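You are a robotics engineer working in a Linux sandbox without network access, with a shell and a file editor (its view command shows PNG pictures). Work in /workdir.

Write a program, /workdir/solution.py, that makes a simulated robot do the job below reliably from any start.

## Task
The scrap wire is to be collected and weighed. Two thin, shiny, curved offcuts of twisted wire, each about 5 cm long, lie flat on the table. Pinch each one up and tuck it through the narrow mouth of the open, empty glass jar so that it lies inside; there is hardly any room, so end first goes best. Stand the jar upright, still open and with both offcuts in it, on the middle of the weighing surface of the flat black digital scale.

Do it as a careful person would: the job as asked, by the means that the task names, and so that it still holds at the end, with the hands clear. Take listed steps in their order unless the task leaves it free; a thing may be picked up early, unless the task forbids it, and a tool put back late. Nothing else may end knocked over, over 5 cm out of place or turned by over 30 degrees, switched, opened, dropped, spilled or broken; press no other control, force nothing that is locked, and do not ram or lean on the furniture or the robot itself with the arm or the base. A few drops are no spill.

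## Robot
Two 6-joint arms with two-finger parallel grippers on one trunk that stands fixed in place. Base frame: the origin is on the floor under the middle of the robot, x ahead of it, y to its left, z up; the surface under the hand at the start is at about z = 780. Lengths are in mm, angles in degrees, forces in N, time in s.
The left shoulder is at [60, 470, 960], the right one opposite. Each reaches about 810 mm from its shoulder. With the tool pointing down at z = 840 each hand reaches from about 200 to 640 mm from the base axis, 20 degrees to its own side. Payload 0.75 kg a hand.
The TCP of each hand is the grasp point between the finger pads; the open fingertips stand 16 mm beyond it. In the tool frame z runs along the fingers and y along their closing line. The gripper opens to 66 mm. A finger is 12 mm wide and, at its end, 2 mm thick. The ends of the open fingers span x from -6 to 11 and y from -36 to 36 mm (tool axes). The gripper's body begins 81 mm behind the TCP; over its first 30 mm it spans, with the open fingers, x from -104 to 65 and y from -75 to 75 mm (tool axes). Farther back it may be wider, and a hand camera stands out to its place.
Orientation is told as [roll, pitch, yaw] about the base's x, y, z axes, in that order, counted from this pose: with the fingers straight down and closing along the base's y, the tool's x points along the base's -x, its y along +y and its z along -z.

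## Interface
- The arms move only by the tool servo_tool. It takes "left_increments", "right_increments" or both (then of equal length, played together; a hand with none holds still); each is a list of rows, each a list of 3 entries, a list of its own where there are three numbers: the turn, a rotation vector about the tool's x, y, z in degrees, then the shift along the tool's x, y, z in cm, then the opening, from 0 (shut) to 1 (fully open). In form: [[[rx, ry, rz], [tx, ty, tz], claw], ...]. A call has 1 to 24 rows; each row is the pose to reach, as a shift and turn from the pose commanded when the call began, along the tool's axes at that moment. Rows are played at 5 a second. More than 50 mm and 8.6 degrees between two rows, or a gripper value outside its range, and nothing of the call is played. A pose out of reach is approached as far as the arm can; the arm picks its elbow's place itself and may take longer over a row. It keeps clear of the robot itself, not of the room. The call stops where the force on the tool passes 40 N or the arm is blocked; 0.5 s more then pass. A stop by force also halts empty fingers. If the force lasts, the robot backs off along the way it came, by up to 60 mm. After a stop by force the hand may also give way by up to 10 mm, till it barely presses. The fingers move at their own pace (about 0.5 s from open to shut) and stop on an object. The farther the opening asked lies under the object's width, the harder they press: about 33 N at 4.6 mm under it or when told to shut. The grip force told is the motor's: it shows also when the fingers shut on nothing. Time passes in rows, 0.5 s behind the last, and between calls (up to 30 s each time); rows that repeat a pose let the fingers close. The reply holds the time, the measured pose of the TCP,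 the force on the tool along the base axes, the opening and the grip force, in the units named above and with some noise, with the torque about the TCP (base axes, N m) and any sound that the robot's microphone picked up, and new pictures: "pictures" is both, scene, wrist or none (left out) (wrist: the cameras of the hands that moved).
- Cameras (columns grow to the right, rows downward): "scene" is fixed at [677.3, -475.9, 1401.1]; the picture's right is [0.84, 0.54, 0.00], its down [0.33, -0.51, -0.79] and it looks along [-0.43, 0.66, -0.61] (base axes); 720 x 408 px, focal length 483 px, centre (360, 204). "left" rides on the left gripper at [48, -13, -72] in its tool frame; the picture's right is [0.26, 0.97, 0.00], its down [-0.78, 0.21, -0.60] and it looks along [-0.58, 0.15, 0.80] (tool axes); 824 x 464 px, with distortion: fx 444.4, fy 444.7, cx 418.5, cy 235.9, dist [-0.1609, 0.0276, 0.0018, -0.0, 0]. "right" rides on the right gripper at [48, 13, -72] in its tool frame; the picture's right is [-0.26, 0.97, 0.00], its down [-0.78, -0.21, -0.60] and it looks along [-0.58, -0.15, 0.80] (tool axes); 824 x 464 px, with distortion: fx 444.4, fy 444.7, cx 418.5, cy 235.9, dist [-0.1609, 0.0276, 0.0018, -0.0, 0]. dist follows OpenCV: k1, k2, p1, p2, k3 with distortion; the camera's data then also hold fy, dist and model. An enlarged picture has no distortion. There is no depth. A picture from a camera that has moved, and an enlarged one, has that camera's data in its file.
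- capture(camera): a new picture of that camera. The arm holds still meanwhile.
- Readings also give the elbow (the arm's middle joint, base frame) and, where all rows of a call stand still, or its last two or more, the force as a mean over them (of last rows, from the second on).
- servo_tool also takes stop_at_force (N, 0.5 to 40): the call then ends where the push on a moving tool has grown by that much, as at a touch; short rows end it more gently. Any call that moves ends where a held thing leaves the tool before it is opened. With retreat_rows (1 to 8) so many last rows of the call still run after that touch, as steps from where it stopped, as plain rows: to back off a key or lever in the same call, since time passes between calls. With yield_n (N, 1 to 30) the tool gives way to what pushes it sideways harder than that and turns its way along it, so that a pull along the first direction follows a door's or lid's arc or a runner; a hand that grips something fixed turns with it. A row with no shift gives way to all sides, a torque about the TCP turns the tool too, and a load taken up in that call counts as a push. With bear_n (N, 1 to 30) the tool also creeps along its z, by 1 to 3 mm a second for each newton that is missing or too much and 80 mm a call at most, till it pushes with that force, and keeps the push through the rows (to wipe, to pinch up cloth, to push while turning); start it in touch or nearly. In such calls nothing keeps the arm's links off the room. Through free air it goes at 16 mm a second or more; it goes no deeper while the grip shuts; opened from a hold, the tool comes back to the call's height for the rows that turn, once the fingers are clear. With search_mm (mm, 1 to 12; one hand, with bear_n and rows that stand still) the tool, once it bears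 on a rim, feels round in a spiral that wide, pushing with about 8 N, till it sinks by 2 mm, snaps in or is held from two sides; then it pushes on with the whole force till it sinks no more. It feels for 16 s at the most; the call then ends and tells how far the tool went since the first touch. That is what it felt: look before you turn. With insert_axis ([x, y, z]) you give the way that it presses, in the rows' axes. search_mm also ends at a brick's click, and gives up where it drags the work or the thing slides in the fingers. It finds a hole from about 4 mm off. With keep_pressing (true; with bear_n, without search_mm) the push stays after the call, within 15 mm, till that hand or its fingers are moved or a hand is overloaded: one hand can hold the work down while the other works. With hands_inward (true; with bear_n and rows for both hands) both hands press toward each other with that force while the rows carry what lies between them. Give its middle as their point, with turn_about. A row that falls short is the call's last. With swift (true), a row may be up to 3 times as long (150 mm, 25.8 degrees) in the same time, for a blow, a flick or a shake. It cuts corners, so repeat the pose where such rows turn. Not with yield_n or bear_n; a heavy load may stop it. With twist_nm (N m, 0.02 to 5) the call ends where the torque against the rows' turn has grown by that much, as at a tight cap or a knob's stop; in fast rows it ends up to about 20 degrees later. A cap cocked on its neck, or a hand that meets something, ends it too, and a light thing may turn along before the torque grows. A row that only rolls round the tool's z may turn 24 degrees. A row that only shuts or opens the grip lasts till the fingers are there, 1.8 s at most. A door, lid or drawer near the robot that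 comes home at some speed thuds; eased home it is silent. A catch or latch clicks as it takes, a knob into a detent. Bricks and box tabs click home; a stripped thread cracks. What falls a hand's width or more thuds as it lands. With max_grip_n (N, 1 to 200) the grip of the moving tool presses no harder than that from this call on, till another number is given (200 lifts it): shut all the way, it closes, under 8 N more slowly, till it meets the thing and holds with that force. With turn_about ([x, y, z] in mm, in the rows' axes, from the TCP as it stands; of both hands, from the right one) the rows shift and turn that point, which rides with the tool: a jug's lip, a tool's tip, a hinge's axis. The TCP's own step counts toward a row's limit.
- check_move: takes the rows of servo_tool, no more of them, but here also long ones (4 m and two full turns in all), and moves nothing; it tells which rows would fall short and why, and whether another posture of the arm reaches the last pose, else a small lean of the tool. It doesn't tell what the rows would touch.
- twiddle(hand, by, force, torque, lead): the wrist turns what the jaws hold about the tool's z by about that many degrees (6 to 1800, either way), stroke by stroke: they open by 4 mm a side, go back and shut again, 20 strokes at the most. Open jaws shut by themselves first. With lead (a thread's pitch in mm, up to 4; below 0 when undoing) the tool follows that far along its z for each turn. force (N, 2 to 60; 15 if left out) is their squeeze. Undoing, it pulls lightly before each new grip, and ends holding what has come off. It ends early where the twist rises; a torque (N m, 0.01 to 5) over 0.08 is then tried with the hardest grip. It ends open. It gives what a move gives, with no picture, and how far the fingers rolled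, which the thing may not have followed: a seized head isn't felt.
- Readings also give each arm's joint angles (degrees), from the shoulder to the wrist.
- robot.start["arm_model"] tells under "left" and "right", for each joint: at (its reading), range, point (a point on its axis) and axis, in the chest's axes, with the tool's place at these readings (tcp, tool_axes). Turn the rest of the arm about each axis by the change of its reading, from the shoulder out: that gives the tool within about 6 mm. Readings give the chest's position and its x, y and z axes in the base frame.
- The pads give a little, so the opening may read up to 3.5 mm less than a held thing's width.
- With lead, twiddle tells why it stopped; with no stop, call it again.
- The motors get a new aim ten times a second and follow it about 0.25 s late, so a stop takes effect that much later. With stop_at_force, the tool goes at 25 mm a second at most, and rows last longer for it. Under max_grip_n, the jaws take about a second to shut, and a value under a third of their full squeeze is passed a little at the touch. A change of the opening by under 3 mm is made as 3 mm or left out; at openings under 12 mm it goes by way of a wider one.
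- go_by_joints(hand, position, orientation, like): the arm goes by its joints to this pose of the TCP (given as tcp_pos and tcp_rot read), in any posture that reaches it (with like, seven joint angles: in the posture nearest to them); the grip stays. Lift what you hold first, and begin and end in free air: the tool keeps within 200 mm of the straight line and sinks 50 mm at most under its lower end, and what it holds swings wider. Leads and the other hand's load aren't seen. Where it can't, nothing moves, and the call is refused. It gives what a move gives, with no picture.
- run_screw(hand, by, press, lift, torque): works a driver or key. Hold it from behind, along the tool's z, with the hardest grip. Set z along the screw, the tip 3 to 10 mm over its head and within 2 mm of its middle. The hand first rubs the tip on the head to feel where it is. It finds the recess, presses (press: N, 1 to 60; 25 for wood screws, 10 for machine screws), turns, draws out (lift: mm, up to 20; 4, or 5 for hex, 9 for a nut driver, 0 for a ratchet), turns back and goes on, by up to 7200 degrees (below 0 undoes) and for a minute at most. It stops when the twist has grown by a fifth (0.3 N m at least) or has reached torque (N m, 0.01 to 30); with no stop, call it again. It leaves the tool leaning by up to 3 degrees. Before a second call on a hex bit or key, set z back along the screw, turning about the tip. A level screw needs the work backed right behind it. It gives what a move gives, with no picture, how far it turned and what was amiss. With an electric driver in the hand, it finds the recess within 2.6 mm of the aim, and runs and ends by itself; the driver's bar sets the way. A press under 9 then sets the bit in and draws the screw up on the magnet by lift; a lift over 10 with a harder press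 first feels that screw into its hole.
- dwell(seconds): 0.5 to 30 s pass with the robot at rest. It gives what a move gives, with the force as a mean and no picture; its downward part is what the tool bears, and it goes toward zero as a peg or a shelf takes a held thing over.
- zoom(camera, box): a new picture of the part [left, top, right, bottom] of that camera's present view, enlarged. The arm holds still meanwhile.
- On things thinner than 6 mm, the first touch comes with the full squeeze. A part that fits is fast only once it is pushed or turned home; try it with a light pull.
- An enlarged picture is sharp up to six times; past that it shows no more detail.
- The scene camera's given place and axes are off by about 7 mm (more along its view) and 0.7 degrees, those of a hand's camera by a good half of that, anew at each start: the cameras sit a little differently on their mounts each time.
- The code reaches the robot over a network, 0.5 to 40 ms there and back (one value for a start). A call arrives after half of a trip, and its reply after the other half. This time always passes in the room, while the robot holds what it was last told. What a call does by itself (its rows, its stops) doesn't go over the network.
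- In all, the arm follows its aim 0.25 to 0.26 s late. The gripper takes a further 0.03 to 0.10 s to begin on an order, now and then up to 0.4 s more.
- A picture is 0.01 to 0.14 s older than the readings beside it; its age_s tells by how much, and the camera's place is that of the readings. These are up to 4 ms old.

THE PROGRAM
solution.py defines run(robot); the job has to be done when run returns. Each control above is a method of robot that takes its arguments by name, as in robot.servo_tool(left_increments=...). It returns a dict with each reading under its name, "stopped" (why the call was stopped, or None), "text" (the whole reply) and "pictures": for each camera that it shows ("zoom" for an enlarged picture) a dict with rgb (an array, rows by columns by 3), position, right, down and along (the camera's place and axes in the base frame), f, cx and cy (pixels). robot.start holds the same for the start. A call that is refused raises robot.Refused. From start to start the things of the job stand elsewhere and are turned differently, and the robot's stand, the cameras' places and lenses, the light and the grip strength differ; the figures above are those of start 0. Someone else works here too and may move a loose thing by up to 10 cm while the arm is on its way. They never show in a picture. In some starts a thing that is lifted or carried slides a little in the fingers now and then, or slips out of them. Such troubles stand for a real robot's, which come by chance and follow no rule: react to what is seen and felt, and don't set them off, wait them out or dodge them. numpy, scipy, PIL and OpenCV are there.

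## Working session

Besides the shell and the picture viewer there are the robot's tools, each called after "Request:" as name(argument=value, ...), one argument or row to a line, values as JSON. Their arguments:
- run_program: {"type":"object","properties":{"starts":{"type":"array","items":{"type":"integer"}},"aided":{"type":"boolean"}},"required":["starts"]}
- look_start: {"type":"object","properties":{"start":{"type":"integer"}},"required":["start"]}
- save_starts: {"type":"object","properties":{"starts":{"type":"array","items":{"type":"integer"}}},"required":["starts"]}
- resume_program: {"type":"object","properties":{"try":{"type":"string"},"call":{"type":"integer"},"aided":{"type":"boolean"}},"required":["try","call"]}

Start 0 reads:
time_s: 0.0
left_tcp_pos: [304.8, 180.9, 1120.5]
left_tcp_rot: [0.4, 0.5, -0.1]
left_ft_force: [0.4, 0.2, 0.7]
left_ft_torque: [0.0, -0.05, -0.01]
left_finger_gap: 65.9
left_finger_force: 0.0
left_joint angles: [49.7, 5.6, 0.0, 71.3, 0.1, 103.7, 49.6]
left_elbow: [116.9, 402.1, 1253.0]
right_tcp_pos: [284.1, -57.8, 1058.1]
right_tcp_rot: [-0.5, 0.3, 0.0]
right_ft_force: [-0.9, -0.3, -0.7]
right_ft_torque: [-0.06, -0.01, -0.01]
right_finger_gap: 65.9
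right_finger_force: 0.1
right_joint angles: [61.5, 23.7, 0.0, 57.2, 0.0, 99.7, 61.4]
right_elbow: [144.0, -315.8, 1210.9]
chest position: [-0.0, 0.1, 960.0]
chest axes: [[1.0, -0.0002, 0.0], [0.0002, 1.0, 0.0], [0.0, 0.0, 1.0]]
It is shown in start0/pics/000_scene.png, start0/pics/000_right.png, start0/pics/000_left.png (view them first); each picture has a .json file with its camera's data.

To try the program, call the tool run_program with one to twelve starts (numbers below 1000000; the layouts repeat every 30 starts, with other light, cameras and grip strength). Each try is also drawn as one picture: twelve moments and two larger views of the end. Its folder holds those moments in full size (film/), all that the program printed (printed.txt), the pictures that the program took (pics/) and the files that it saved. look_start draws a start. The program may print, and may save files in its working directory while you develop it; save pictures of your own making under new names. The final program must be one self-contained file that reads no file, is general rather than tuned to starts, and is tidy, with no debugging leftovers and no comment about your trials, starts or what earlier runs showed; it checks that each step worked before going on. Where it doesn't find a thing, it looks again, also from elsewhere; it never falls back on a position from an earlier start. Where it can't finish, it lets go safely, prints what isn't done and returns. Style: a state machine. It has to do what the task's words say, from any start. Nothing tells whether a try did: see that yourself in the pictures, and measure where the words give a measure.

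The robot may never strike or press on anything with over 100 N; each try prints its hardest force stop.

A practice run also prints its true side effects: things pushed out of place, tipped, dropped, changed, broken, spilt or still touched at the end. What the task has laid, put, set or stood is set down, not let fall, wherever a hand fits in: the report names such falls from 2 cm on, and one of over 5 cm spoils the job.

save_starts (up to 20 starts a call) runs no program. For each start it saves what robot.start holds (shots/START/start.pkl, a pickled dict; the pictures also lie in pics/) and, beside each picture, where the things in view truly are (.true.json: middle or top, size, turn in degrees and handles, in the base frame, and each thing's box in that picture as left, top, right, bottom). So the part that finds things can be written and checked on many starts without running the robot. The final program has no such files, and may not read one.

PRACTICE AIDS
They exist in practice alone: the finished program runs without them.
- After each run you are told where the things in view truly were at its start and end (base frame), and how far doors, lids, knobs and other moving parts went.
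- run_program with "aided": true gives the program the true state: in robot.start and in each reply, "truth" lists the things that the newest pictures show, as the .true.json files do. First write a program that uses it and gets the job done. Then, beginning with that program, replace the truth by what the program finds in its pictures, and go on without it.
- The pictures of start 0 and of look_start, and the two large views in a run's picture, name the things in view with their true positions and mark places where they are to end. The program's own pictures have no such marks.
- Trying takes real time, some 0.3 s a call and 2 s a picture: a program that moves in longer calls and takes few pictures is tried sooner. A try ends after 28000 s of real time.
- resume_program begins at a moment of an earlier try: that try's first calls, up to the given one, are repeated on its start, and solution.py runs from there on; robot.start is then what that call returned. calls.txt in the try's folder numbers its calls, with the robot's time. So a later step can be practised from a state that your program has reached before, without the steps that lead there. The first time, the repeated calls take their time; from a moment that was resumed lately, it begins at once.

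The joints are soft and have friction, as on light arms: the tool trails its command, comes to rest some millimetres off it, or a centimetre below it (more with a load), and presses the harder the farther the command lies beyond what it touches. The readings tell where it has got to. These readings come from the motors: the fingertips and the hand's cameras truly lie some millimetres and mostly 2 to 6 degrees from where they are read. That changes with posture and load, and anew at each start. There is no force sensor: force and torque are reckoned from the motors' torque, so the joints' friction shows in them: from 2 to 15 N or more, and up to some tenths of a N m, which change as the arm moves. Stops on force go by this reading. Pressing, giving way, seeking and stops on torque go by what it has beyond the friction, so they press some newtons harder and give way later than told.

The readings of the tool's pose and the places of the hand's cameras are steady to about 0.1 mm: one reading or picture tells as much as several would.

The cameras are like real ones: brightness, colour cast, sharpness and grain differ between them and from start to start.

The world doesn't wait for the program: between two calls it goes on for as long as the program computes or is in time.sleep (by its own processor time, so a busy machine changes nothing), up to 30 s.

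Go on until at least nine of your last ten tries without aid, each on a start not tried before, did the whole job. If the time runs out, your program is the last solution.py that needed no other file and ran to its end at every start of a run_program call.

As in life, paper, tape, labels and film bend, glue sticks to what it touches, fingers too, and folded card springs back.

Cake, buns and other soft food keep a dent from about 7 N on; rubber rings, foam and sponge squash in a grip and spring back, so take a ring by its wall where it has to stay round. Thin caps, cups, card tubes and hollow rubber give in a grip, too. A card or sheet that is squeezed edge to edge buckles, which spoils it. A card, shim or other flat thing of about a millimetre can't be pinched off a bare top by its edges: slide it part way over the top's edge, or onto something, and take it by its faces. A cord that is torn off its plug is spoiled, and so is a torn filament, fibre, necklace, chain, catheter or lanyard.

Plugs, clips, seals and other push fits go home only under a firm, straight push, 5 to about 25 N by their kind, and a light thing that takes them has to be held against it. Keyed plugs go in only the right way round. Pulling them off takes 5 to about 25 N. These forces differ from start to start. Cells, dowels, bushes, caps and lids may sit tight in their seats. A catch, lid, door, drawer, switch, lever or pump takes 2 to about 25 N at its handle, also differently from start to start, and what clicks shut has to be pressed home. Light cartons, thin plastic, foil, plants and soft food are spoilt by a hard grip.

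```bash
cd /workdir; ls -laR . | head -50; for f in start0/pics/*.json; do echo $f; cat $f; echo; done; nproc; python3 -V; python3 -c "import cv2, scipy, numpy; print(cv2.__version__, scipy.__version__, numpy.__version__)"; pip list 2>/dev/null
```

```text
.:
total 16
drwxr-xr-x  4 agent agent 4096 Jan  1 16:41 .
drwxr-xr-x 22 root  root  4096 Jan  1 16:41 ..
drwxr-xr-x  2 agent agent 4096 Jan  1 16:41 pics
drwxr-xr-x  3 agent agent 4096 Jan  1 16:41 start0

./pics:
total 8
drwxr-xr-x 2 agent agent 4096 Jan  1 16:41 .
drwxr-xr-x 4 agent agent 4096 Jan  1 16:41 ..

./start0:
total 12
drwxr-xr-x 3 agent agent 4096 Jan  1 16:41 .
drwxr-xr-x 4 agent agent 4096 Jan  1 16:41 ..
drwxr-xr-x 2 agent agent 4096 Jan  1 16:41 pics

./start0/pics:
total 1544
drwxr-xr-x 2 agent agent   4096 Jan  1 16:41 .
drwxr-xr-x 3 agent agent   4096 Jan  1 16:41 ..
-rw-r--r-- 1 agent agent    272 Jan  1  1970 000_left.json
-rw-r--r-- 1 agent agent 534035 Jan  1  1970 000_left.png
-rw-r--r-- 1 agent agent    274 Jan  1  1970 000_right.json
-rw-r--r-- 1 agent agent 565887 Jan  1  1970 000_right.png
-rw-r--r-- 1 agent agent    195 Jan  1  1970 000_scene.json
-rw-r--r-- 1 agent agent 453135 Jan  1  1970 000_scene.png
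start0/pics/000_left.json
{"position": [257.4, 168.6, 1193.9], "right": [-0.2553, 0.9668, 0.0091], "down": [0.7808, 0.2007, 0.5917], "along": [0.5703, 0.1582, -0.8061], "f": 444.4, "cx": 418.5, "cy": 235.9, "fy": 444.7, "dist": [-0.1609, 0.0276, 0.0018, -0.0, 0], "model": "radial", "age_s": 0.053}
start0/pics/000_right.json
{"position": [236.5, -44.2, 1131.2], "right": [0.2555, 0.9668, -0.0109], "down": [0.7786, -0.1991, 0.5951], "along": [0.5731, -0.1605, -0.8036], "f": 444.4, "cx": 418.5, "cy": 235.9, "fy": 444.7, "dist": [-0.1609, 0.0276, 0.0018, -0.0, 0], "model": "radial", "age_s": 0.046}
start0/pics/000_scene.json
{"position": [677.3, -475.9, 1401.1], "right": [0.8392, 0.5439, 0.0], "down": [0.3325, -0.5131, -0.7913], "along": [-0.4304, 0.6641, -0.6114], "f": 482.6, "cx": 360.0, "cy": 204.0, "age_s": 0.05}
2
Python 3.13.15
4.12.0 1.16.1 2.3.5
```

View /workdir/start0/pics/000_scene.png

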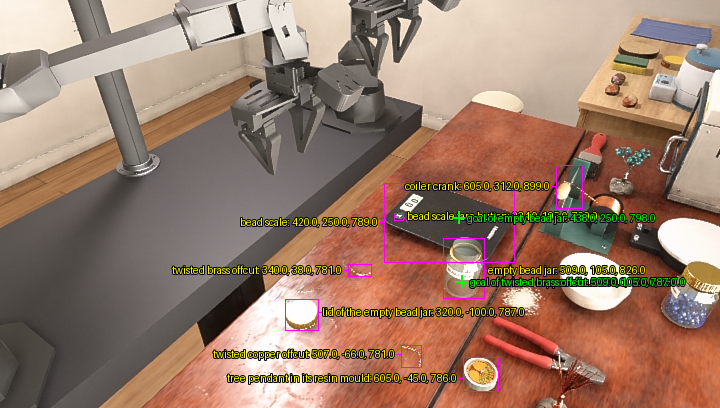

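View /workdir/start0/pics/000_right.png

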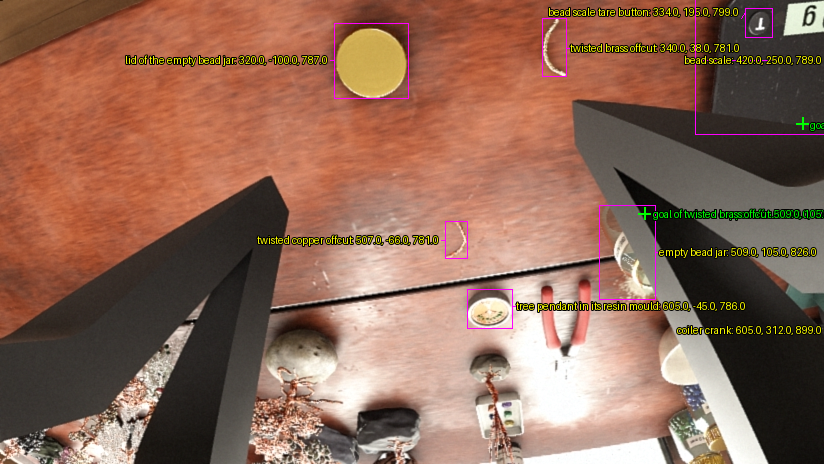

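View /workdir/start0/pics/000_left.png

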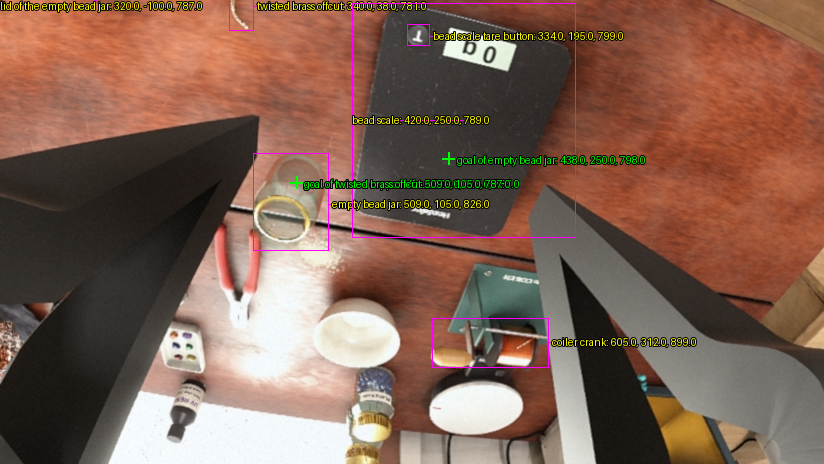

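Request:
save_starts(
  starts=[0,1,2,3,4,5,6,7,8,9,10,11,12,13,14,15,16,17,18,19],
)

```text
shots/0: start.pkl, pics/000_scene.true.json, pics/000_right.true.json, pics/000_left.true.json
shots/1: start.pkl, pics/000_scene.true.json, pics/000_right.true.json, pics/000_left.true.json
shots/2: start.pkl, pics/000_scene.true.json, pics/000_right.true.json, pics/000_left.true.json
shots/3: start.pkl, pics/000_scene.true.json, pics/000_right.true.json, pics/000_left.true.json
shots/4: start.pkl, pics/000_scene.true.json, pics/000_right.true.json, pics/000_left.true.json
shots/5: start.pkl, pics/000_scene.true.json, pics/000_right.true.json, pics/000_left.true.json
shots/6: start.pkl, pics/000_scene.true.json, pics/000_right.true.json, pics/000_left.true.json
shots/7: start.pkl, pics/000_scene.true.json, pics/000_right.true.json, pics/000_left.true.json
shots/8: start.pkl, pics/000_scene.true.json, pics/000_right.true.json, pics/000_left.true.json
shots/9: start.pkl, pics/000_scene.true.json, pics/000_right.true.json, pics/000_left.true.json
shots/10: start.pkl, pics/000_scene.true.json, pics/000_right.true.json, pics/000_left.true.json
shots/11: start.pkl, pics/000_scene.true.json, pics/000_right.true.json, pics/000_left.true.json
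shots/12: start.pkl, pics/000_scene.true.json, pics/000_right.true.json, pics/000_left.true.json
shots/13: start.pkl, pics/000_scene.true.json, pics/000_right.true.json, pics/000_left.true.json
shots/14: start.pkl, pics/000_scene.true.json, pics/000_right.true.json, pics/000_left.true.json
shots/15: start.pkl, pics/000_scene.true.json, pics/000_right.true.json, pics/000_left.true.json
shots/16: start.pkl, pics/000_scene.true.json, pics/000_right.true.json, pics/000_left.true.json
shots/17: start.pkl, pics/000_scene.true.json, pics/000_right.true.json, pics/000_left.true.json
shots/18: start.pkl, pics/000_scene.true.json, pics/000_right.true.json, pics/000_left.true.json
shots/19: start.pkl, pics/000_scene.true.json, pics/000_right.true.json, pics/000_left.true.json
```

```bash
cd /workdir; ls -R shots/0; cat shots/0/pics/000_scene.true.json; echo; python3 -c "
import pickle
d=pickle.load(open('shots/0/start.pkl','rb'))
for k,v in d.items():
    if k=='pictures':
        for c,p in v.items():
            print(c,{a:(b if a!='rgb' else b.shape) for a,b in p.items()})
    else: print(k,v)
"
```

```text
shots/0:
pics
start.pkl

shots/0/pics:
000_left.json
000_left.png
000_left.true.json
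000_right.json
000_right.png
000_right.true.json
000_scene.json
000_scene.png
000_scene.true.json
{"time_s": 0.0, "things": [{"name": "twisted copper offcut", "centre": [507.0, -66.0, 781.0], "size": [49.0, 18.0, 4.0], "yaw": -25.0, "tilt": 0, "foot_top_z": [779.0, 784.0], "box": [401, 345, 421, 367]}, {"name": "empty bead jar", "centre": [509.0, 105.0, 826.0], "size": [62.0, 62.0, 93.0], "yaw": 4.0, "tilt": 0, "foot_top_z": [780.0, 873.0], "box": [443, 238, 484, 298]}, {"name": "twisted brass offcut", "centre": [340.0, 38.0, 781.0], "size": [49.0, 18.0, 4.0], "yaw": 6.0, "tilt": 0, "foot_top_z": [779.0, 784.0], "box": [348, 264, 371, 276]}, {"name": "bead scale pan", "top": [438.0, 250.0, 798.0], "size": [146.0, 140.0], "yaw": -90.0}, {"name": "lid of the empty bead jar", "centre": [320.0, -100.0, 787.0], "size": [53.0, 52.0, 15.0], "yaw": -90.0, "tilt": 0, "foot_top_z": [780.0, 795.0], "box": [285, 299, 318, 330]}, {"name": "bead scale tare button", "centre": [334.0, 195.0, 799.0], "handles": [[334.0, 195.0, 801.0]], "moves": "slides", "axis": [0.0, 0.0, -1.0], "now": -0.0, "shut_open": [0.0, 2.0], "box": [394, 213, 403, 220]}, {"name": "bead scale", "centre": [420.0, 250.0, 789.0], "size": [170.0, 220.0, 18.0], "yaw": -90.0, "tilt": 0, "foot_top_z": [780.0, 798.0], "box": [384, 183, 514, 262]}, {"name": "coiler crank", "centre": [605.0, 312.0, 899.0], "handles": [[605.0, 290.0, 910.0]], "moves": "turns", "axis": [0.0, -1.0, 0.0], "pivot": [605.0, 400.0, 865.0], "now": 0.0, "shut_open": [0.0, 360.0], "box": [556, 165, 582, 208]}, {"name": "tree pendant in its resin mould", "centre": [605.0, -45.0, 786.0], "size": [48.0, 48.0, 12.0], "yaw": -90.0, "tilt": 0, "foot_top_z": [780.0, 792.0], "box": [463, 357, 498, 391]}]}
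stopped None
text time_s: 0.0
left_tcp_pos: [304.8, 180.9, 1120.5]
left_tcp_rot: [0.4, 0.5, -0.1]
left_ft_force: [0.4, 0.2, 0.7]
left_ft_torque: [0.0, -0.05, -0.01]
left_finger_gap: 65.9
left_finger_force: 0.0
left_joint angles: [49.7, 5.6, 0.0, 71.3, 0.1, 103.7, 49.6]
left_elbow: [116.9, 402.1, 1253.0]
right_tcp_pos: [284.1, -57.8, 1058.1]
right_tcp_rot: [-0.5, 0.3, 0.0]
right_ft_force: [-0.9, -0.3, -0.7]
right_ft_torque: [-0.06, -0.01, -0.01]
right_finger_gap: 65.9
right_finger_force: 0.1
right_joint angles: [61.5, 23.7, 0.0, 57.2, 0.0, 99.7, 61.4]
right_elbow: [144.0, -315.8, 1210.9]
chest position: [-0.0, 0.1, 960.0]
chest axes: [[1.0, -0.0002, 0.0], [0.0002, 1.0, 0.0], [0.0, 0.0, 1.0]]
time_s 0.0
left_tcp_pos [304.8, 180.9, 1120.5]
left_tcp_rot [0.4, 0.5, -0.1]
left_ft_force [0.4, 0.2, 0.7]
left_ft_torque [0.0, -0.05, -0.01]
left_finger_gap 65.9
left_finger_force 0.0
left_joint angles [49.7, 5.6, 0.0, 71.3, 0.1, 103.7, 49.6]
left_elbow [116.9, 402.1, 1253.0]
right_tcp_pos [284.1, -57.8, 1058.1]
right_tcp_rot [-0.5, 0.3, 0.0]
right_ft_force [-0.9, -0.3, -0.7]
right_ft_torque [-0.06, -0.01, -0.01]
right_finger_gap 65.9
right_finger_force 0.1
right_joint angles [61.5, 23.7, 0.0, 57.2, 0.0, 99.7, 61.4]
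right_elbow [144.0, -315.8, 1210.9]
chest position [-0.0, 0.1, 960.0]
chest axes [[1.0, -0.0002, 0.0], [0.0002, 1.0, 0.0], [0.0, 0.0, 1.0]]
scene {'position': array([ 677.3, -475.9, 1401.1]), 'right': array([0.8392, 0.5439, 0.    ]), 'down': array([ 0.3325, -0.5131, -0.7913]), 'along': array([-0.4304,  0.6641, -0.6114]), 'f': 482.6, 'cx': 360.0, 'cy': 204.0, 'age_s': 0.05, 'rgb': (408, 720, 3)}
right {'position': array([ 236.5,  -44.2, 1131.2]), 'right': array([ 0.2555,  0.9668, -0.0109]), 'down': array([ 0.7786, -0.1991,  0.5951]), 'along': array([ 0.5731, -0.1605, -0.8036]), 'f': 444.4, 'cx': 418.5, 'cy': 235.9, 'fy': 444.7, 'dist': array([-0.1609,  0.0276,  0.0018, -0.    ,  0.    ]), 'model': 'radial', 'age_s': 0.046, 'rgb': (464, 824, 3)}
left {'position': array([ 257.4,  168.6, 1193.9]), 'right': array([-0.2553,  0.9668,  0.0091]), 'down': array([0.7808, 0.2007, 0.5917]), 'along': array([ 0.5703,  0.1582, -0.8061]), 'f': 444.4, 'cx': 418.5, 'cy': 235.9, 'fy': 444.7, 'dist': array([-0.1609,  0.0276,  0.0018, -0.    ,  0.    ]), 'model': 'radial', 'age_s': 0.053, 'rgb': (464, 824, 3)}
arm_model {'left': {'at': [49.71, 5.63, 0.0, 71.34, 0.11, 103.7, 49.61], 'range': [[-175.0, 175.0], [-104.0, 70.0], [0.0, 0.0], [2.0, 178.0], [-175.0, 175.0], [-105.0, 126.0], [-175.0, 175.0]], 'point': [[60.0, 470.0, -48.0], [60.0, 470.0, 0.0], [60.0, 470.0, 0.0], [117.4, 402.3, 292.7], [243.4, 253.7, 337.8], [306.4, 179.4, 360.3], [305.4, 180.2, 255.6]], 'axis': [[0.0, 0.0, -1.0], [0.7628, 0.6466, 0.0], [0.0, 0.0, 0.0], [0.7628, 0.6466, 0.0], [-0.63, 0.7432, -0.2254], [0.7631, 0.6463, -0.0019], [0.0091, -0.0078, 0.9999]], 'slides': [False, False, False, False, False, False, False], 'tcp': [304.6, 180.9, 160.6], 'tool_axes': [[-1.0, 0.0013, 0.0083], [0.0014, 1.0, 0.0078], [-0.0083, 0.0078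, -0.9999]]}, 'right': {'at': [61.46, 23.74, 0.0, 57.2, 0.04, 99.68, 61.44], 'range': [[-175.0, 175.0], [-104.0, 70.0], [0.0, 0.0], [2.0, 178.0], [-175.0, 175.0], [-105.0, 126.0], [-175.0, 175.0]], 'point': [[60.0, -470.0, -48.1], [60.0, -470.0, 0.0], [60.0, -470.0, 0.0], [143.7, -316.0, 250.6], [238.1, -142.5, 282.1], [285.3, -55.8, 297.9], [284.7, -56.7, 193.1]], 'axis': [[0.0, 0.0, 1.0], [-0.8785, 0.4778, 0.0], [0.0, 0.0, 0.0], [-0.8785, 0.4778, 0.0], [0.4718, 0.8675, 0.1574], [-0.8785, 0.4777, 0.0006], [-0.0057, -0.0092, -0.9999]], 'slides': [False, False, False, False, False, False, False], 'tcp': [284.2, -57.6, 98.1], 'tool_axes': [[-1.0, 0.0004, 0.0049], [0.0003, 1.0, -0.0092], [-0.0049, -0.0092, -0.9999]]}}
```

Request:
save_starts(
  starts=[20,21,22,23,24,25,26,27,28,29,30,31,32,33,34,35,36,37,38,39],
)

```text
shots/20: start.pkl, pics/000_scene.true.json, pics/000_right.true.json, pics/000_left.true.json
shots/21: start.pkl, pics/000_scene.true.json, pics/000_right.true.json, pics/000_left.true.json
shots/22: start.pkl, pics/000_scene.true.json, pics/000_right.true.json, pics/000_left.true.json
shots/23: start.pkl, pics/000_scene.true.json, pics/000_right.true.json, pics/000_left.true.json
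shots/24: start.pkl, pics/000_scene.true.json, pics/000_right.true.json, pics/000_left.true.json
shots/25: start.pkl, pics/000_scene.true.json, pics/000_right.true.json, pics/000_left.true.json
shots/26: start.pkl, pics/000_scene.true.json, pics/000_right.true.json, pics/000_left.true.json
shots/27: start.pkl, pics/000_scene.true.json, pics/000_right.true.json, pics/000_left.true.json
shots/28: start.pkl, pics/000_scene.true.json, pics/000_right.true.json, pics/000_left.true.json
shots/29: start.pkl, pics/000_scene.true.json, pics/000_right.true.json, pics/000_left.true.json
shots/30: start.pkl, pics/000_scene.true.json, pics/000_right.true.json, pics/000_left.true.json
shots/31: start.pkl, pics/000_scene.true.json, pics/000_right.true.json, pics/000_left.true.json
shots/32: start.pkl, pics/000_scene.true.json, pics/000_right.true.json, pics/000_left.true.json
shots/33: start.pkl, pics/000_scene.true.json, pics/000_right.true.json, pics/000_left.true.json
shots/34: start.pkl, pics/000_scene.true.json, pics/000_right.true.json, pics/000_left.true.json
shots/35: start.pkl, pics/000_scene.true.json, pics/000_right.true.json, pics/000_left.true.json
shots/36: start.pkl, pics/000_scene.true.json, pics/000_right.true.json, pics/000_left.true.json
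shots/37: start.pkl, pics/000_scene.true.json, pics/000_right.true.json, pics/000_left.true.json
shots/38: start.pkl, pics/000_scene.true.json, pics/000_right.true.json, pics/000_left.true.json
shots/39: start.pkl, pics/000_scene.true.json, pics/000_right.true.json, pics/000_left.true.json
```

```bash
cd /workdir; cat > lay.py <<'E'
import pickle,json,sys,os
for s in range(40):
    if not os.path.exists(f'shots/{s}'): continue
    d=pickle.load(open(f'shots/{s}/start.pkl','rb'))
    T={}
    for c in ['scene','left','right']:
        for t in json.load(open(f'shots/{s}/pics/000_{c}.true.json'))['things']:
            T.setdefault(t['name'],t); T[t['name']].setdefault('cams',[]).append(c[0])
    def f(n):
        if n not in T: return '-'
        t=T[n]; return f"{[int(x) for x in t.get('centre',t.get('top'))]} {t.get('yaw')} {''.join(t['cams'])}"
    print(s,'cu',f('twisted copper offcut'),'br',f('twisted brass offcut'),'jar',f('empty bead jar'),'pan',f('bead scale pan'),'lid',f('lid of the empty bead jar'))
    print('    L',d['left_tcp_pos'],d['left_tcp_rot'],'R',d['right_tcp_pos'],d['right_tcp_rot'],d['pictures']['scene']['position'],d['pictures']['scene']['f'], T['empty bead jar']['size'],T['twisted copper offcut']['size'], T['twisted brass offcut']['size'],[k for k in T if k not in ['twisted copper offcut','twisted brass offcut','empty bead jar','bead scale pan','lid of the empty bead jar','bead scale','bead scale tare button','coiler crank','tree pendant in its resin mould']])
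E
python3 lay.py
```

```text
0 cu [507, -66, 781] -25.0 slr br [340, 38, 781] 6.0 slr jar [509, 105, 826] 4.0 slr pan [438, 250, 798] -90.0 slr lid [320, -100, 787] -90.0 slr
    L [304.8, 180.9, 1120.5] [0.4, 0.5, -0.1] R [284.1, -57.8, 1058.1] [-0.5, 0.3, 0.0] [ 677.3 -475.9 1401.1] 482.6 [62.0, 62.0, 93.0] [49.0, 18.0, 4.0] [49.0, 18.0, 4.0] []
1 cu [477, -96, 781] -119.0 slr br [274, -29, 781] -130.0 slr jar [473, 56, 826] 168.0 slr pan [438, 250, 798] -90.0 slr lid [320, -100, 787] -90.0 slr
    L [358.3, 216.0, 1059.5] [0.4, 0.5, 0.0] R [283.3, -61.5, 1058.0] [-0.7, 0.3, 0.0] [ 862.9  277.1 1532.4] 529.5 [62.0, 62.0, 93.0] [49.0, 18.0, 4.0] [49.0, 18.0, 4.0] ['bead dish', 'coiler reel', 'pliers']
2 cu [509, -239, 781] -136.0 slr br [395, 5, 781] -70.0 slr jar [520, 28, 826] -151.0 slr pan [438, 200, 798] -90.0 slr lid [320, -150, 787] -90.0 slr
    L [270.3, 105.7, 1089.3] [0.5, 0.3, -0.1] R [317.5, -157.0, 1059.6] [-0.3, 0.4, 0.1] [ 779.3 -365.4 1596.2] 459.1 [62.0, 62.0, 93.0] [49.0, 18.0, 4.0] [49.0, 18.0, 4.0] ['lacy copper tree']
3 cu [545, 67, 781] -111.0 slr br [483, 15, 781] -73.0 slr jar [399, 50, 826] -137.0 slr pan [488, 250, 798] -90.0 slr lid [370, -100, 787] -90.0 slr
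    L [346.2, 235.5, 1059.1] [0.5, 0.5, 0.0] R [276.3, -86.2, 1058.8] [-0.6, 0.3, 0.0] [ 853.3 -178.2 1463. ] 477.4 [62.0, 62.0, 93.0] [49.0, 18.0, 4.0] [49.0, 18.0, 4.0] []
4 cu [467, -53, 781] -74.0 slr br [366, 79, 781] -100.0 slr jar [476, 42, 826] 65.0 slr pan [488, 250, 798] -90.0 slr lid [370, -100, 787] -90.0 slr
    L [383.7, 265.0, 1059.7] [0.3, 0.5, -0.1] R [286.4, -43.4, 1058.1] [-0.7, 0.4, 0.1] [ 761.6 -264.6 1499.5] 548.2 [62.0, 62.0, 93.0] [49.0, 18.0, 4.0] [49.0, 18.0, 4.0] ['coiler reel', 'bead dish']
5 cu [407, -79, 781] 18.0 slr br [364, -1, 781] 97.0 slr jar [452, 58, 826] 99.0 slr pan [438, 250, 798] -90.0 slr lid [320, -100, 787] -90.0 slr
    L [315.0, 163.1, 1059.7] [0.4, 0.3, 0.0] R [270.9, -103.2, 1058.9] [-0.7, 0.2, 0.1] [ 810.4  531.6 1371.1] 511.6 [62.0, 62.0, 93.0] [49.0, 18.0, 4.0] [49.0, 18.0, 4.0] []
6 cu [435, -139, 781] 169.0 slr br [290, 57, 781] -1.0 slr jar [371, 101, 826] 100.0 slr pan [438, 300, 798] -90.0 slr lid [320, -50, 787] -90.0 slr
    L [377.9, 314.3, 1099.8] [0.2, 0.5, -0.1] R [287.2, -40.9, 1057.6] [-0.6, 0.3, 0.0] [ 655.6 -199.3 1649.3] 489.5 [62.0, 62.0, 93.0] [49.0, 18.0, 4.0] [49.0, 18.0, 4.0] ['coiler reel', 'bead dish']
7 cu [330, -12, 781] 58.0 slr br [496, -43, 781] -92.0 slr jar [406, 14, 826] 165.0 slr pan [438, 250, 798] -90.0 slr lid [320, -100, 787] -90.0 slr
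    L [325.0, 141.7, 1058.7] [0.6, 0.4, 0.0] R [327.6, -134.8, 1058.6] [-0.6, 0.4, 0.0] [ 786.1  845.6 1679.4] 560.5 [62.0, 62.0, 93.0] [49.0, 18.0, 4.0] [49.0, 18.0, 4.0] ['lacy copper tree', 'trailing bead plant', 'pliers']
8 cu [493, -30, 781] -109.0 slr br [410, -64, 781] 45.0 slr jar [330, 68, 826] -66.0 slr pan [438, 250, 798] -90.0 slr lid [320, -100, 787] -90.0 slr
    L [285.6, 210.3, 1121.2] [0.4, 0.3, -0.1] R [276.4, -87.8, 1058.5] [-0.6, 0.3, 0.2] [ 677.9 -460.8 1369.6] 463.1 [62.0, 62.0, 93.0] [49.0, 18.0, 4.0] [49.0, 18.0, 4.0] []
9 cu [539, 30, 781] 134.0 slr br [578, -49, 781] -80.0 slr jar [457, 102, 826] 149.0 slr pan [488, 250, 798] -90.0 slr lid [370, -100, 787] -90.0 slr
    L [356.3, 219.8, 1059.5] [0.5, 0.4, -0.1] R [277.3, -86.1, 1058.6] [-0.7, 0.3, 0.0] [ 468.7 -427.2 1551.2] 550.1 [62.0, 62.0, 93.0] [49.0, 18.0, 4.0] [49.0, 18.0, 4.0] []
10 cu [401, -121, 781] 1.0 slr br [318, 93, 781] -52.0 slr jar [404, 90, 826] -19.0 slr pan [438, 300, 798] -90.0 slr lid [320, -50, 787] -90.0 slr
    L [291.1, 203.2, 1139.2] [0.4, 0.4, -0.1] R [282.9, -65.7, 1095.4] [-0.7, 0.3, 0.1] [ 451.  -518.1 1453.8] 482.8 [62.0, 62.0, 93.0] [49.0, 18.0, 4.0] [49.0, 18.0, 4.0] []
11 cu [391, -186, 781] 145.0 slr br [393, -109, 781] 144.0 slr jar [388, 3, 826] 118.0 slr pan [438, 200, 798] -90.0 slr lid [320, -150, 787] -90.0 slr
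    L [280.4, 75.6, 1058.2] [0.7, 0.4, -0.1] R [307.0, -176.3, 1084.9] [-0.4, 0.3, 0.2] [ 628.7 -300.5 1620.8] 501.3 [62.0, 62.0, 93.0] [49.0, 18.0, 4.0] [49.0, 18.0, 4.0] []
12 cu [466, -164, 781] -137.0 slr br [500, -59, 781] -100.0 slr jar [413, 91, 826] -169.0 slr pan [438, 250, 798] -90.0 slr lid [320, -100, 787] -90.0 slr
    L [324.5, 141.8, 1058.7] [0.6, 0.4, -0.1] R [327.3, -134.8, 1058.6] [-0.6, 0.4, 0.0] [ 249.7  771.9 1373.1] 483.6 [62.0, 62.0, 93.0] [49.0, 18.0, 4.0] [49.0, 18.0, 4.0] ['lacy copper tree', 'trailing bead plant', 'pliers']
13 cu [457, -65, 781] 105.0 slr br [310, 66, 781] 50.0 slr jar [515, 81, 826] 127.0 slr pan [438, 250, 798] -90.0 slr lid [320, -100, 787] -90.0 slr
    L [305.5, 180.0, 1111.0] [0.5, 0.4, 0.0] R [286.3, -45.5, 1058.3] [-0.7, 0.4, 0.0] [ 893.5  422.9 1386. ] 529.5 [62.0, 62.0, 93.0] [49.0, 18.0, 4.0] [49.0, 18.0, 4.0] []
14 cu [538, -7, 781] -19.0 slr br [364, 133, 781] 5.0 slr jar [485, 116, 826] -88.0 slr pan [488, 300, 798] -90.0 slr lid [370, -50, 787] -90.0 slr
    L [284.4, 211.3, 1125.7] [0.5, 0.4, 0.0] R [382.7, -638.3, 1044.0] [0.8, 1.9, 0.0] [ 481.  -751.2 1749.8] 560.5 [62.0, 62.0, 93.0] [49.0, 18.0, 4.0] [49.0, 18.0, 4.0] ['small bead plant', 'garnet chip tree', 'little copper tree', 'black chip tree', 'flat copper tree', 'amber chip tree', 'bronze bead tree', 'bead lavender pot']
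15 cu [535, 54, 781] -169.0 slr br [418, -94, 781] -81.0 slr jar [435, 140, 826] -116.0 slr pan [438, 300, 798] -90.0 slr lid [320, -50, 787] -90.0 slr
    L [289.7, 204.5, 1106.9] [0.4, 0.4, -0.1] R [280.4, -75.7, 1102.4] [-0.6, 0.3, 0.0] [ 879.7 -302.7 1389.8] 500.8 [62.0, 62.0, 93.0] [49.0, 18.0, 4.0] [49.0, 18.0, 4.0] []
16 cu [402, -147, 781] 135.0 slr br [364, 83, 781] -101.0 slr jar [475, -52, 826] -20.0 slr pan [438, 250, 798] -90.0 slr lid [320, -100, 787] -90.0 slr
    L [271.2, 101.8, 1059.5] [0.6, 0.3, -0.1] R [325.1, -141.3, 1059.3] [-0.5, 0.4, 0.1] [ 681.4  359.1 1624.9] 506.1 [62.0, 62.0, 93.0] [49.0, 18.0, 4.0] [49.0, 18.0, 4.0] ['lacy copper tree', 'trailing bead plant']
17 cu [564, -54, 781] -85.0 slr br [340, 74, 781] -81.0 slr jar [462, 130, 826] -35.0 slr pan [488, 300, 798] -90.0 slr lid [370, -50, 787] -90.0 slr
    L [285.9, 208.7, 1137.3] [0.3, 0.4, -0.2] R [378.9, -645.8, 1047.2] [0.9, 1.7, -0.1] [ 950.3 -182.3 1769.2] 526.9 [62.0, 62.0, 93.0] [49.0, 18.0, 4.0] [49.0, 18.0, 4.0] ['small bead plant', 'garnet chip tree', 'little copper tree', 'black chip tree', 'flat copper tree', 'amber chip tree', 'bronze bead tree', 'bead lavender pot']
18 cu [355, 49, 781] -18.0 slr br [276, 111, 781] -139.0 slr jar [513, 82, 826] -44.0 slr pan [438, 300, 798] -90.0 slr lid [320, -50, 787] -90.0 slr
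    L [321.0, 306.8, 1060.5] [0.3, 0.4, -0.1] R [289.7, -16.1, 1057.5] [-0.7, 0.4, 0.0] [ 706.   506.9 1538.2] 504.7 [62.0, 62.0, 93.0] [49.0, 18.0, 4.0] [49.0, 18.0, 4.0] ['coiler reel']
19 cu [463, -119, 781] -124.0 slr br [346, -66, 781] -130.0 slr jar [431, 23, 826] -178.0 slr pan [438, 200, 798] -90.0 slr lid [320, -150, 787] -90.0 slr
    L [362.3, 209.2, 1059.2] [0.5, 0.5, -0.1] R [268.0, -110.4, 1080.3] [-0.5, 0.3, 0.0] [ 802.3  -84.5 1578.3] 513.2 [62.0, 62.0, 93.0] [49.0, 18.0, 4.0] [49.0, 18.0, 4.0] ['coiler reel', 'bead dish']
20 cu [427, -71, 781] -117.0 slr br [448, 21, 781] 113.0 slr jar [470, 109, 826] 128.0 slr pan [438, 250, 798] -90.0 slr lid [320, -100, 787] -90.0 slr
    L [301.6, 187.0, 1116.4] [0.5, 0.4, 0.0] R [282.1, -65.6, 1091.4] [-0.6, 0.5, 0.1] [ 853.1  228.8 1529.5] 528.8 [62.0, 62.0, 93.0] [49.0, 18.0, 4.0] [49.0, 18.0, 4.0] []
21 cu [385, -66, 781] -46.0 slr br [512, -1, 781] -58.0 slr jar [441, 102, 826] 84.0 slr pan [438, 250, 798] -90.0 slr lid [320, -100, 787] -90.0 slr
    L [297.5, 192.5, 1092.1] [0.4, 0.4, -0.1] R [284.3, -56.4, 1058.3] [-0.7, 0.2, -0.1] [ 548.6 -346.8 1561. ] 552.5 [62.0, 62.0, 93.0] [49.0, 18.0, 4.0] [49.0, 18.0, 4.0] []
22 cu [507, -79, 781] -126.0 slr br [488, -1, 781] 53.0 slr jar [404, 68, 826] 139.0 slr pan [438, 250, 798] -90.0 slr lid [320, -100, 787] -90.0 slr
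    L [301.4, 187.5, 1108.5] [0.5, 0.1, 0.0] R [282.5, -64.9, 1057.4] [-0.7, 0.3, 0.0] [ 636.  -402.1 1524.6] 502.3 [62.0, 62.0, 93.0] [49.0, 18.0, 4.0] [49.0, 18.0, 4.0] []
23 cu [526, -206, 781] -121.0 slr br [424, -119, 781] -179.0 slr jar [529, 40, 826] 100.0 slr pan [438, 200, 798] -90.0 slr lid [320, -150, 787] -90.0 slr
    L [272.8, 99.1, 1059.2] [0.6, 0.3, 0.0] R [262.0, -124.8, 1108.2] [-0.5, 0.2, 0.0] [ 762.8 -265.4 1645.7] 498.7 [62.0, 62.0, 93.0] [49.0, 18.0, 4.0] [49.0, 18.0, 4.0] []
24 cu [525, -26, 781] 27.0 slr br [284, 45, 781] -15.0 slr jar [504, 84, 826] 70.0 slr pan [438, 300, 798] -90.0 slr lid [320, -50, 787] -90.0 slr
    L [368.5, 306.1, 1060.2] [0.3, 0.5, -0.1] R [287.1, -40.3, 1057.9] [-0.6, 0.3, 0.1] [ 635.4  479.8 1665.9] 534.8 [62.0, 62.0, 93.0] [49.0, 18.0, 4.0] [49.0, 18.0, 4.0] ['coiler reel', 'bead dish']
25 cu [508, -110, 781] -88.0 slr br [440, -178, 781] -111.0 slr jar [443, 17, 826] 131.0 slr pan [438, 200, 798] -90.0 slr lid [320, -150, 787] -90.0 slr
    L [325.0, 141.2, 1058.9] [0.6, 0.4, -0.1] R [260.6, -127.2, 1097.3] [-0.5, 0.2, 0.0] [ 763.1 -488.  1393.8] 481.8 [62.0, 62.0, 93.0] [49.0, 18.0, 4.0] [49.0, 18.0, 4.0] ['bead dish']
26 cu [428, -163, 781] -31.0 slr br [440, 109, 781] 160.0 slr jar [515, -11, 826] 123.0 slr pan [438, 250, 798] -90.0 slr lid [320, -100, 787] -90.0 slr
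    L [262.0, 125.4, 1087.0] [0.4, 0.3, -0.1] R [277.8, -82.5, 1058.5] [-0.6, 0.4, 0.1] [ 824.1  500.2 1458.4] 537.2 [62.0, 62.0, 93.0] [49.0, 18.0, 4.0] [49.0, 18.0, 4.0] []
27 cu [537, -184, 781] 106.0 slr br [370, 54, 781] -40.0 slr jar [454, 56, 826] 87.0 slr pan [438, 250, 798] -90.0 slr lid [320, -100, 787] -90.0 slr
    L [261.5, 126.9, 1083.9] [0.6, 0.2, -0.1] R [325.4, -139.8, 1059.4] [-0.5, 0.4, 0.0] [ 388.1  634.1 1605.3] 512.4 [62.0, 62.0, 93.0] [49.0, 18.0, 4.0] [49.0, 18.0, 4.0] ['lacy copper tree', 'trailing bead plant']
28 cu [388, -128, 781] -161.0 slr br [341, 75, 781] -13.0 slr jar [353, -2, 826] 62.0 slr pan [438, 250, 798] -90.0 slr lid [320, -100, 787] -90.0 slr
    L [300.6, 188.3, 1088.1] [0.5, 0.4, -0.1] R [282.8, -64.5, 1091.0] [-0.6, 0.4, 0.0] [ 595.9  433.8 1611.9] 454.7 [62.0, 62.0, 93.0] [49.0, 18.0, 4.0] [49.0, 18.0, 4.0] []
29 cu [415, -150, 781] 36.0 slr br [487, 46, 781] 141.0 slr jar [522, -59, 826] -88.0 slr pan [438, 250, 798] -90.0 slr lid [320, -100, 787] -90.0 slr
    L [272.9, 99.4, 1059.0] [0.6, 0.4, 0.0] R [276.0, -89.2, 1058.2] [-0.7, 0.3, 0.1] [ 592.7 -483.  1477.4] 502.7 [62.0, 62.0, 93.0] [49.0, 18.0, 4.0] [49.0, 18.0, 4.0] []
30 cu [507, -66, 781] -25.0 slr br [340, 38, 781] 6.0 slr jar [509, 105, 826] 4.0 slr pan [438, 250, 798] -90.0 slr lid [320, -100, 787] -90.0 slr
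    L [283.6, 212.2, 1142.4] [0.3, 0.4, -0.1] R [285.4, -52.8, 1086.1] [-0.6, 0.4, 0.1] [ 862.5  487.2 1433.9] 560.5 [62.0, 62.0, 93.0] [49.0, 18.0, 4.0] [49.0, 18.0, 4.0] []
31 cu [477, -96, 781] -119.0 slr br [274, -29, 781] -130.0 slr jar [473, 56, 826] 168.0 slr pan [438, 250, 798] -90.0 slr lid [320, -100, 787] -90.0 slr
    L [350.1, 229.0, 1059.9] [0.4, 0.4, -0.2] R [275.2, -91.8, 1058.3] [-0.6, 0.4, 0.1] [ 854.3  511.8 1396.6] 537.4 [62.0, 62.0, 93.0] [49.0, 18.0, 4.0] [49.0, 18.0, 4.0] ['bead dish', 'coiler reel']
32 cu [509, -239, 781] -136.0 slr br [395, 5, 781] -70.0 slr jar [520, 28, 826] -151.0 slr pan [438, 200, 798] -90.0 slr lid [320, -150, 787] -90.0 slr
    L [271.4, 102.7, 1059.2] [0.6, 0.3, -0.1] R [326.1, -137.9, 1059.5] [-0.4, 0.5, 0.1] [ 771.9 -590.4 1384.3] 449.5 [62.0, 62.0, 93.0] [49.0, 18.0, 4.0] [49.0, 18.0, 4.0] ['pliers', 'lacy copper tree']
33 cu [545, 67, 781] -111.0 slr br [483, 15, 781] -73.0 slr jar [399, 50, 826] -137.0 slr pan [488, 250, 798] -90.0 slr lid [370, -100, 787] -90.0 slr
    L [341.9, 242.1, 1102.9] [0.5, 0.4, 0.1] R [281.0, -70.3, 1058.9] [-0.6, 0.3, 0.1] [ 747.9  401.4 1565. ] 461.3 [62.0, 62.0, 93.0] [49.0, 18.0, 4.0] [49.0, 18.0, 4.0] []
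34 cu [467, -53, 781] -74.0 slr br [366, 79, 781] -100.0 slr jar [476, 42, 826] 65.0 slr pan [488, 250, 798] -90.0 slr lid [370, -100, 787] -90.0 slr
    L [293.4, 198.1, 1132.5] [0.4, 0.3, 0.0] R [285.4, -50.9, 1058.2] [-0.6, 0.3, 0.1] [ 270.1  749.9 1407.7] 472.4 [62.0, 62.0, 93.0] [49.0, 18.0, 4.0] [49.0, 18.0, 4.0] []
35 cu [407, -79, 781] 18.0 slr br [364, -1, 781] 97.0 slr jar [452, 58, 826] 99.0 slr pan [438, 250, 798] -90.0 slr lid [320, -100, 787] -90.0 slr
    L [286.1, 209.6, 1136.0] [0.4, 0.3, 0.0] R [282.0, -67.7, 1082.2] [-0.5, 0.4, 0.2] [ 519.3 -454.5 1455.6] 489.8 [62.0, 62.0, 93.0] [49.0, 18.0, 4.0] [49.0, 18.0, 4.0] []
36 cu [435, -139, 781] 169.0 slr br [290, 57, 781] -1.0 slr jar [371, 101, 826] 100.0 slr pan [438, 300, 798] -90.0 slr lid [320, -50, 787] -90.0 slr
    L [358.3, 306.0, 1080.3] [0.2, 0.5, 0.0] R [286.8, -44.4, 1057.4] [-0.7, 0.4, 0.0] [ 742.8   49.6 1655.6] 527.9 [62.0, 62.0, 93.0] [49.0, 18.0, 4.0] [49.0, 18.0, 4.0] ['coiler reel', 'bead dish']
37 cu [330, -12, 781] 58.0 slr br [496, -43, 781] -93.0 slr jar [406, 14, 826] 165.0 slr pan [438, 250, 798] -90.0 slr lid [320, -100, 787] -90.0 slr
    L [322.0, 148.1, 1058.5] [0.6, 0.4, 0.0] R [276.7, -87.8, 1058.7] [-0.6, 0.4, 0.1] [ 238.3  636.5 1589.2] 500.3 [62.0, 62.0, 93.0] [49.0, 18.0, 4.0] [49.0, 18.0, 4.0] []
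38 cu [493, -30, 781] -109.0 slr br [410, -64, 781] 45.0 slr jar [330, 68, 826] -66.0 slr pan [438, 250, 798] -90.0 slr lid [320, -100, 787] -90.0 slr
    L [311.9, 168.5, 1115.1] [0.5, 0.3, -0.1] R [279.0, -78.5, 1058.1] [-0.6, 0.3, 0.1] [ 553.8 -327.2 1589.9] 528.5 [62.0, 62.0, 93.0] [49.0, 18.0, 4.0] [49.0, 18.0, 4.0] []
39 cu [539, 31, 781] 134.0 slr br [578, -49, 781] -80.0 slr jar [457, 102, 826] 149.0 slr pan [488, 250, 798] -90.0 slr lid [370, -100, 787] -90.0 slr
    L [312.9, 166.6, 1059.2] [0.5, 0.2, -0.1] R [276.0, -90.5, 1095.4] [-0.6, 0.3, 0.1] [ 850.5 -309.8 1471.3] 458.3 [62.0, 62.0, 93.0] [49.0, 18.0, 4.0] [49.0, 18.0, 4.0] []
```

```bash
cd /workdir; cat > mont.py <<'E'
import pickle,sys,numpy as np,cv2
def mont(ims,cols,scale=1.0,labels=None):
    h=max(i.shape[0] for i in ims);w=max(i.shape[1] for i in ims)
    rows=(len(ims)+cols-1)//cols
    M=np.zeros((rows*h,cols*w,3),np.uint8)
    for k,i in enumerate(ims):
        i=i.copy()
        if i.ndim==2: i=cv2.cvtColor(i,cv2.COLOR_GRAY2BGR)
        if labels: cv2.putText(i,str(labels[k]),(5,22),0,0.7,(0,255,255),2)
        M[k//cols*h:k//cols*h+i.shape[0],k%cols*w:k%cols*w+i.shape[1]]=i
    if scale!=1: M=cv2.resize(M,None,fx=scale,fy=scale,interpolation=cv2.INTER_AREA)
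    return M
if __name__=='__main__':
    cam=sys.argv[1]; ss=[int(x) for x in sys.argv[2:]]
    ims=[pickle.load(open(f'shots/{s}/start.pkl','rb'))['pictures'][cam]['rgb'][:,:,::-1] for s in ss]
    cv2.imwrite('/workdir/v.png',mont(ims,3,0.8,ss))
E
python3 mont.py scene 1 2 3 5 7 9 12 14 17; cp v.png v1.png; python3 mont.py left 1 2 3 5 7 9 12 14 17
```

```text
(no output)
```

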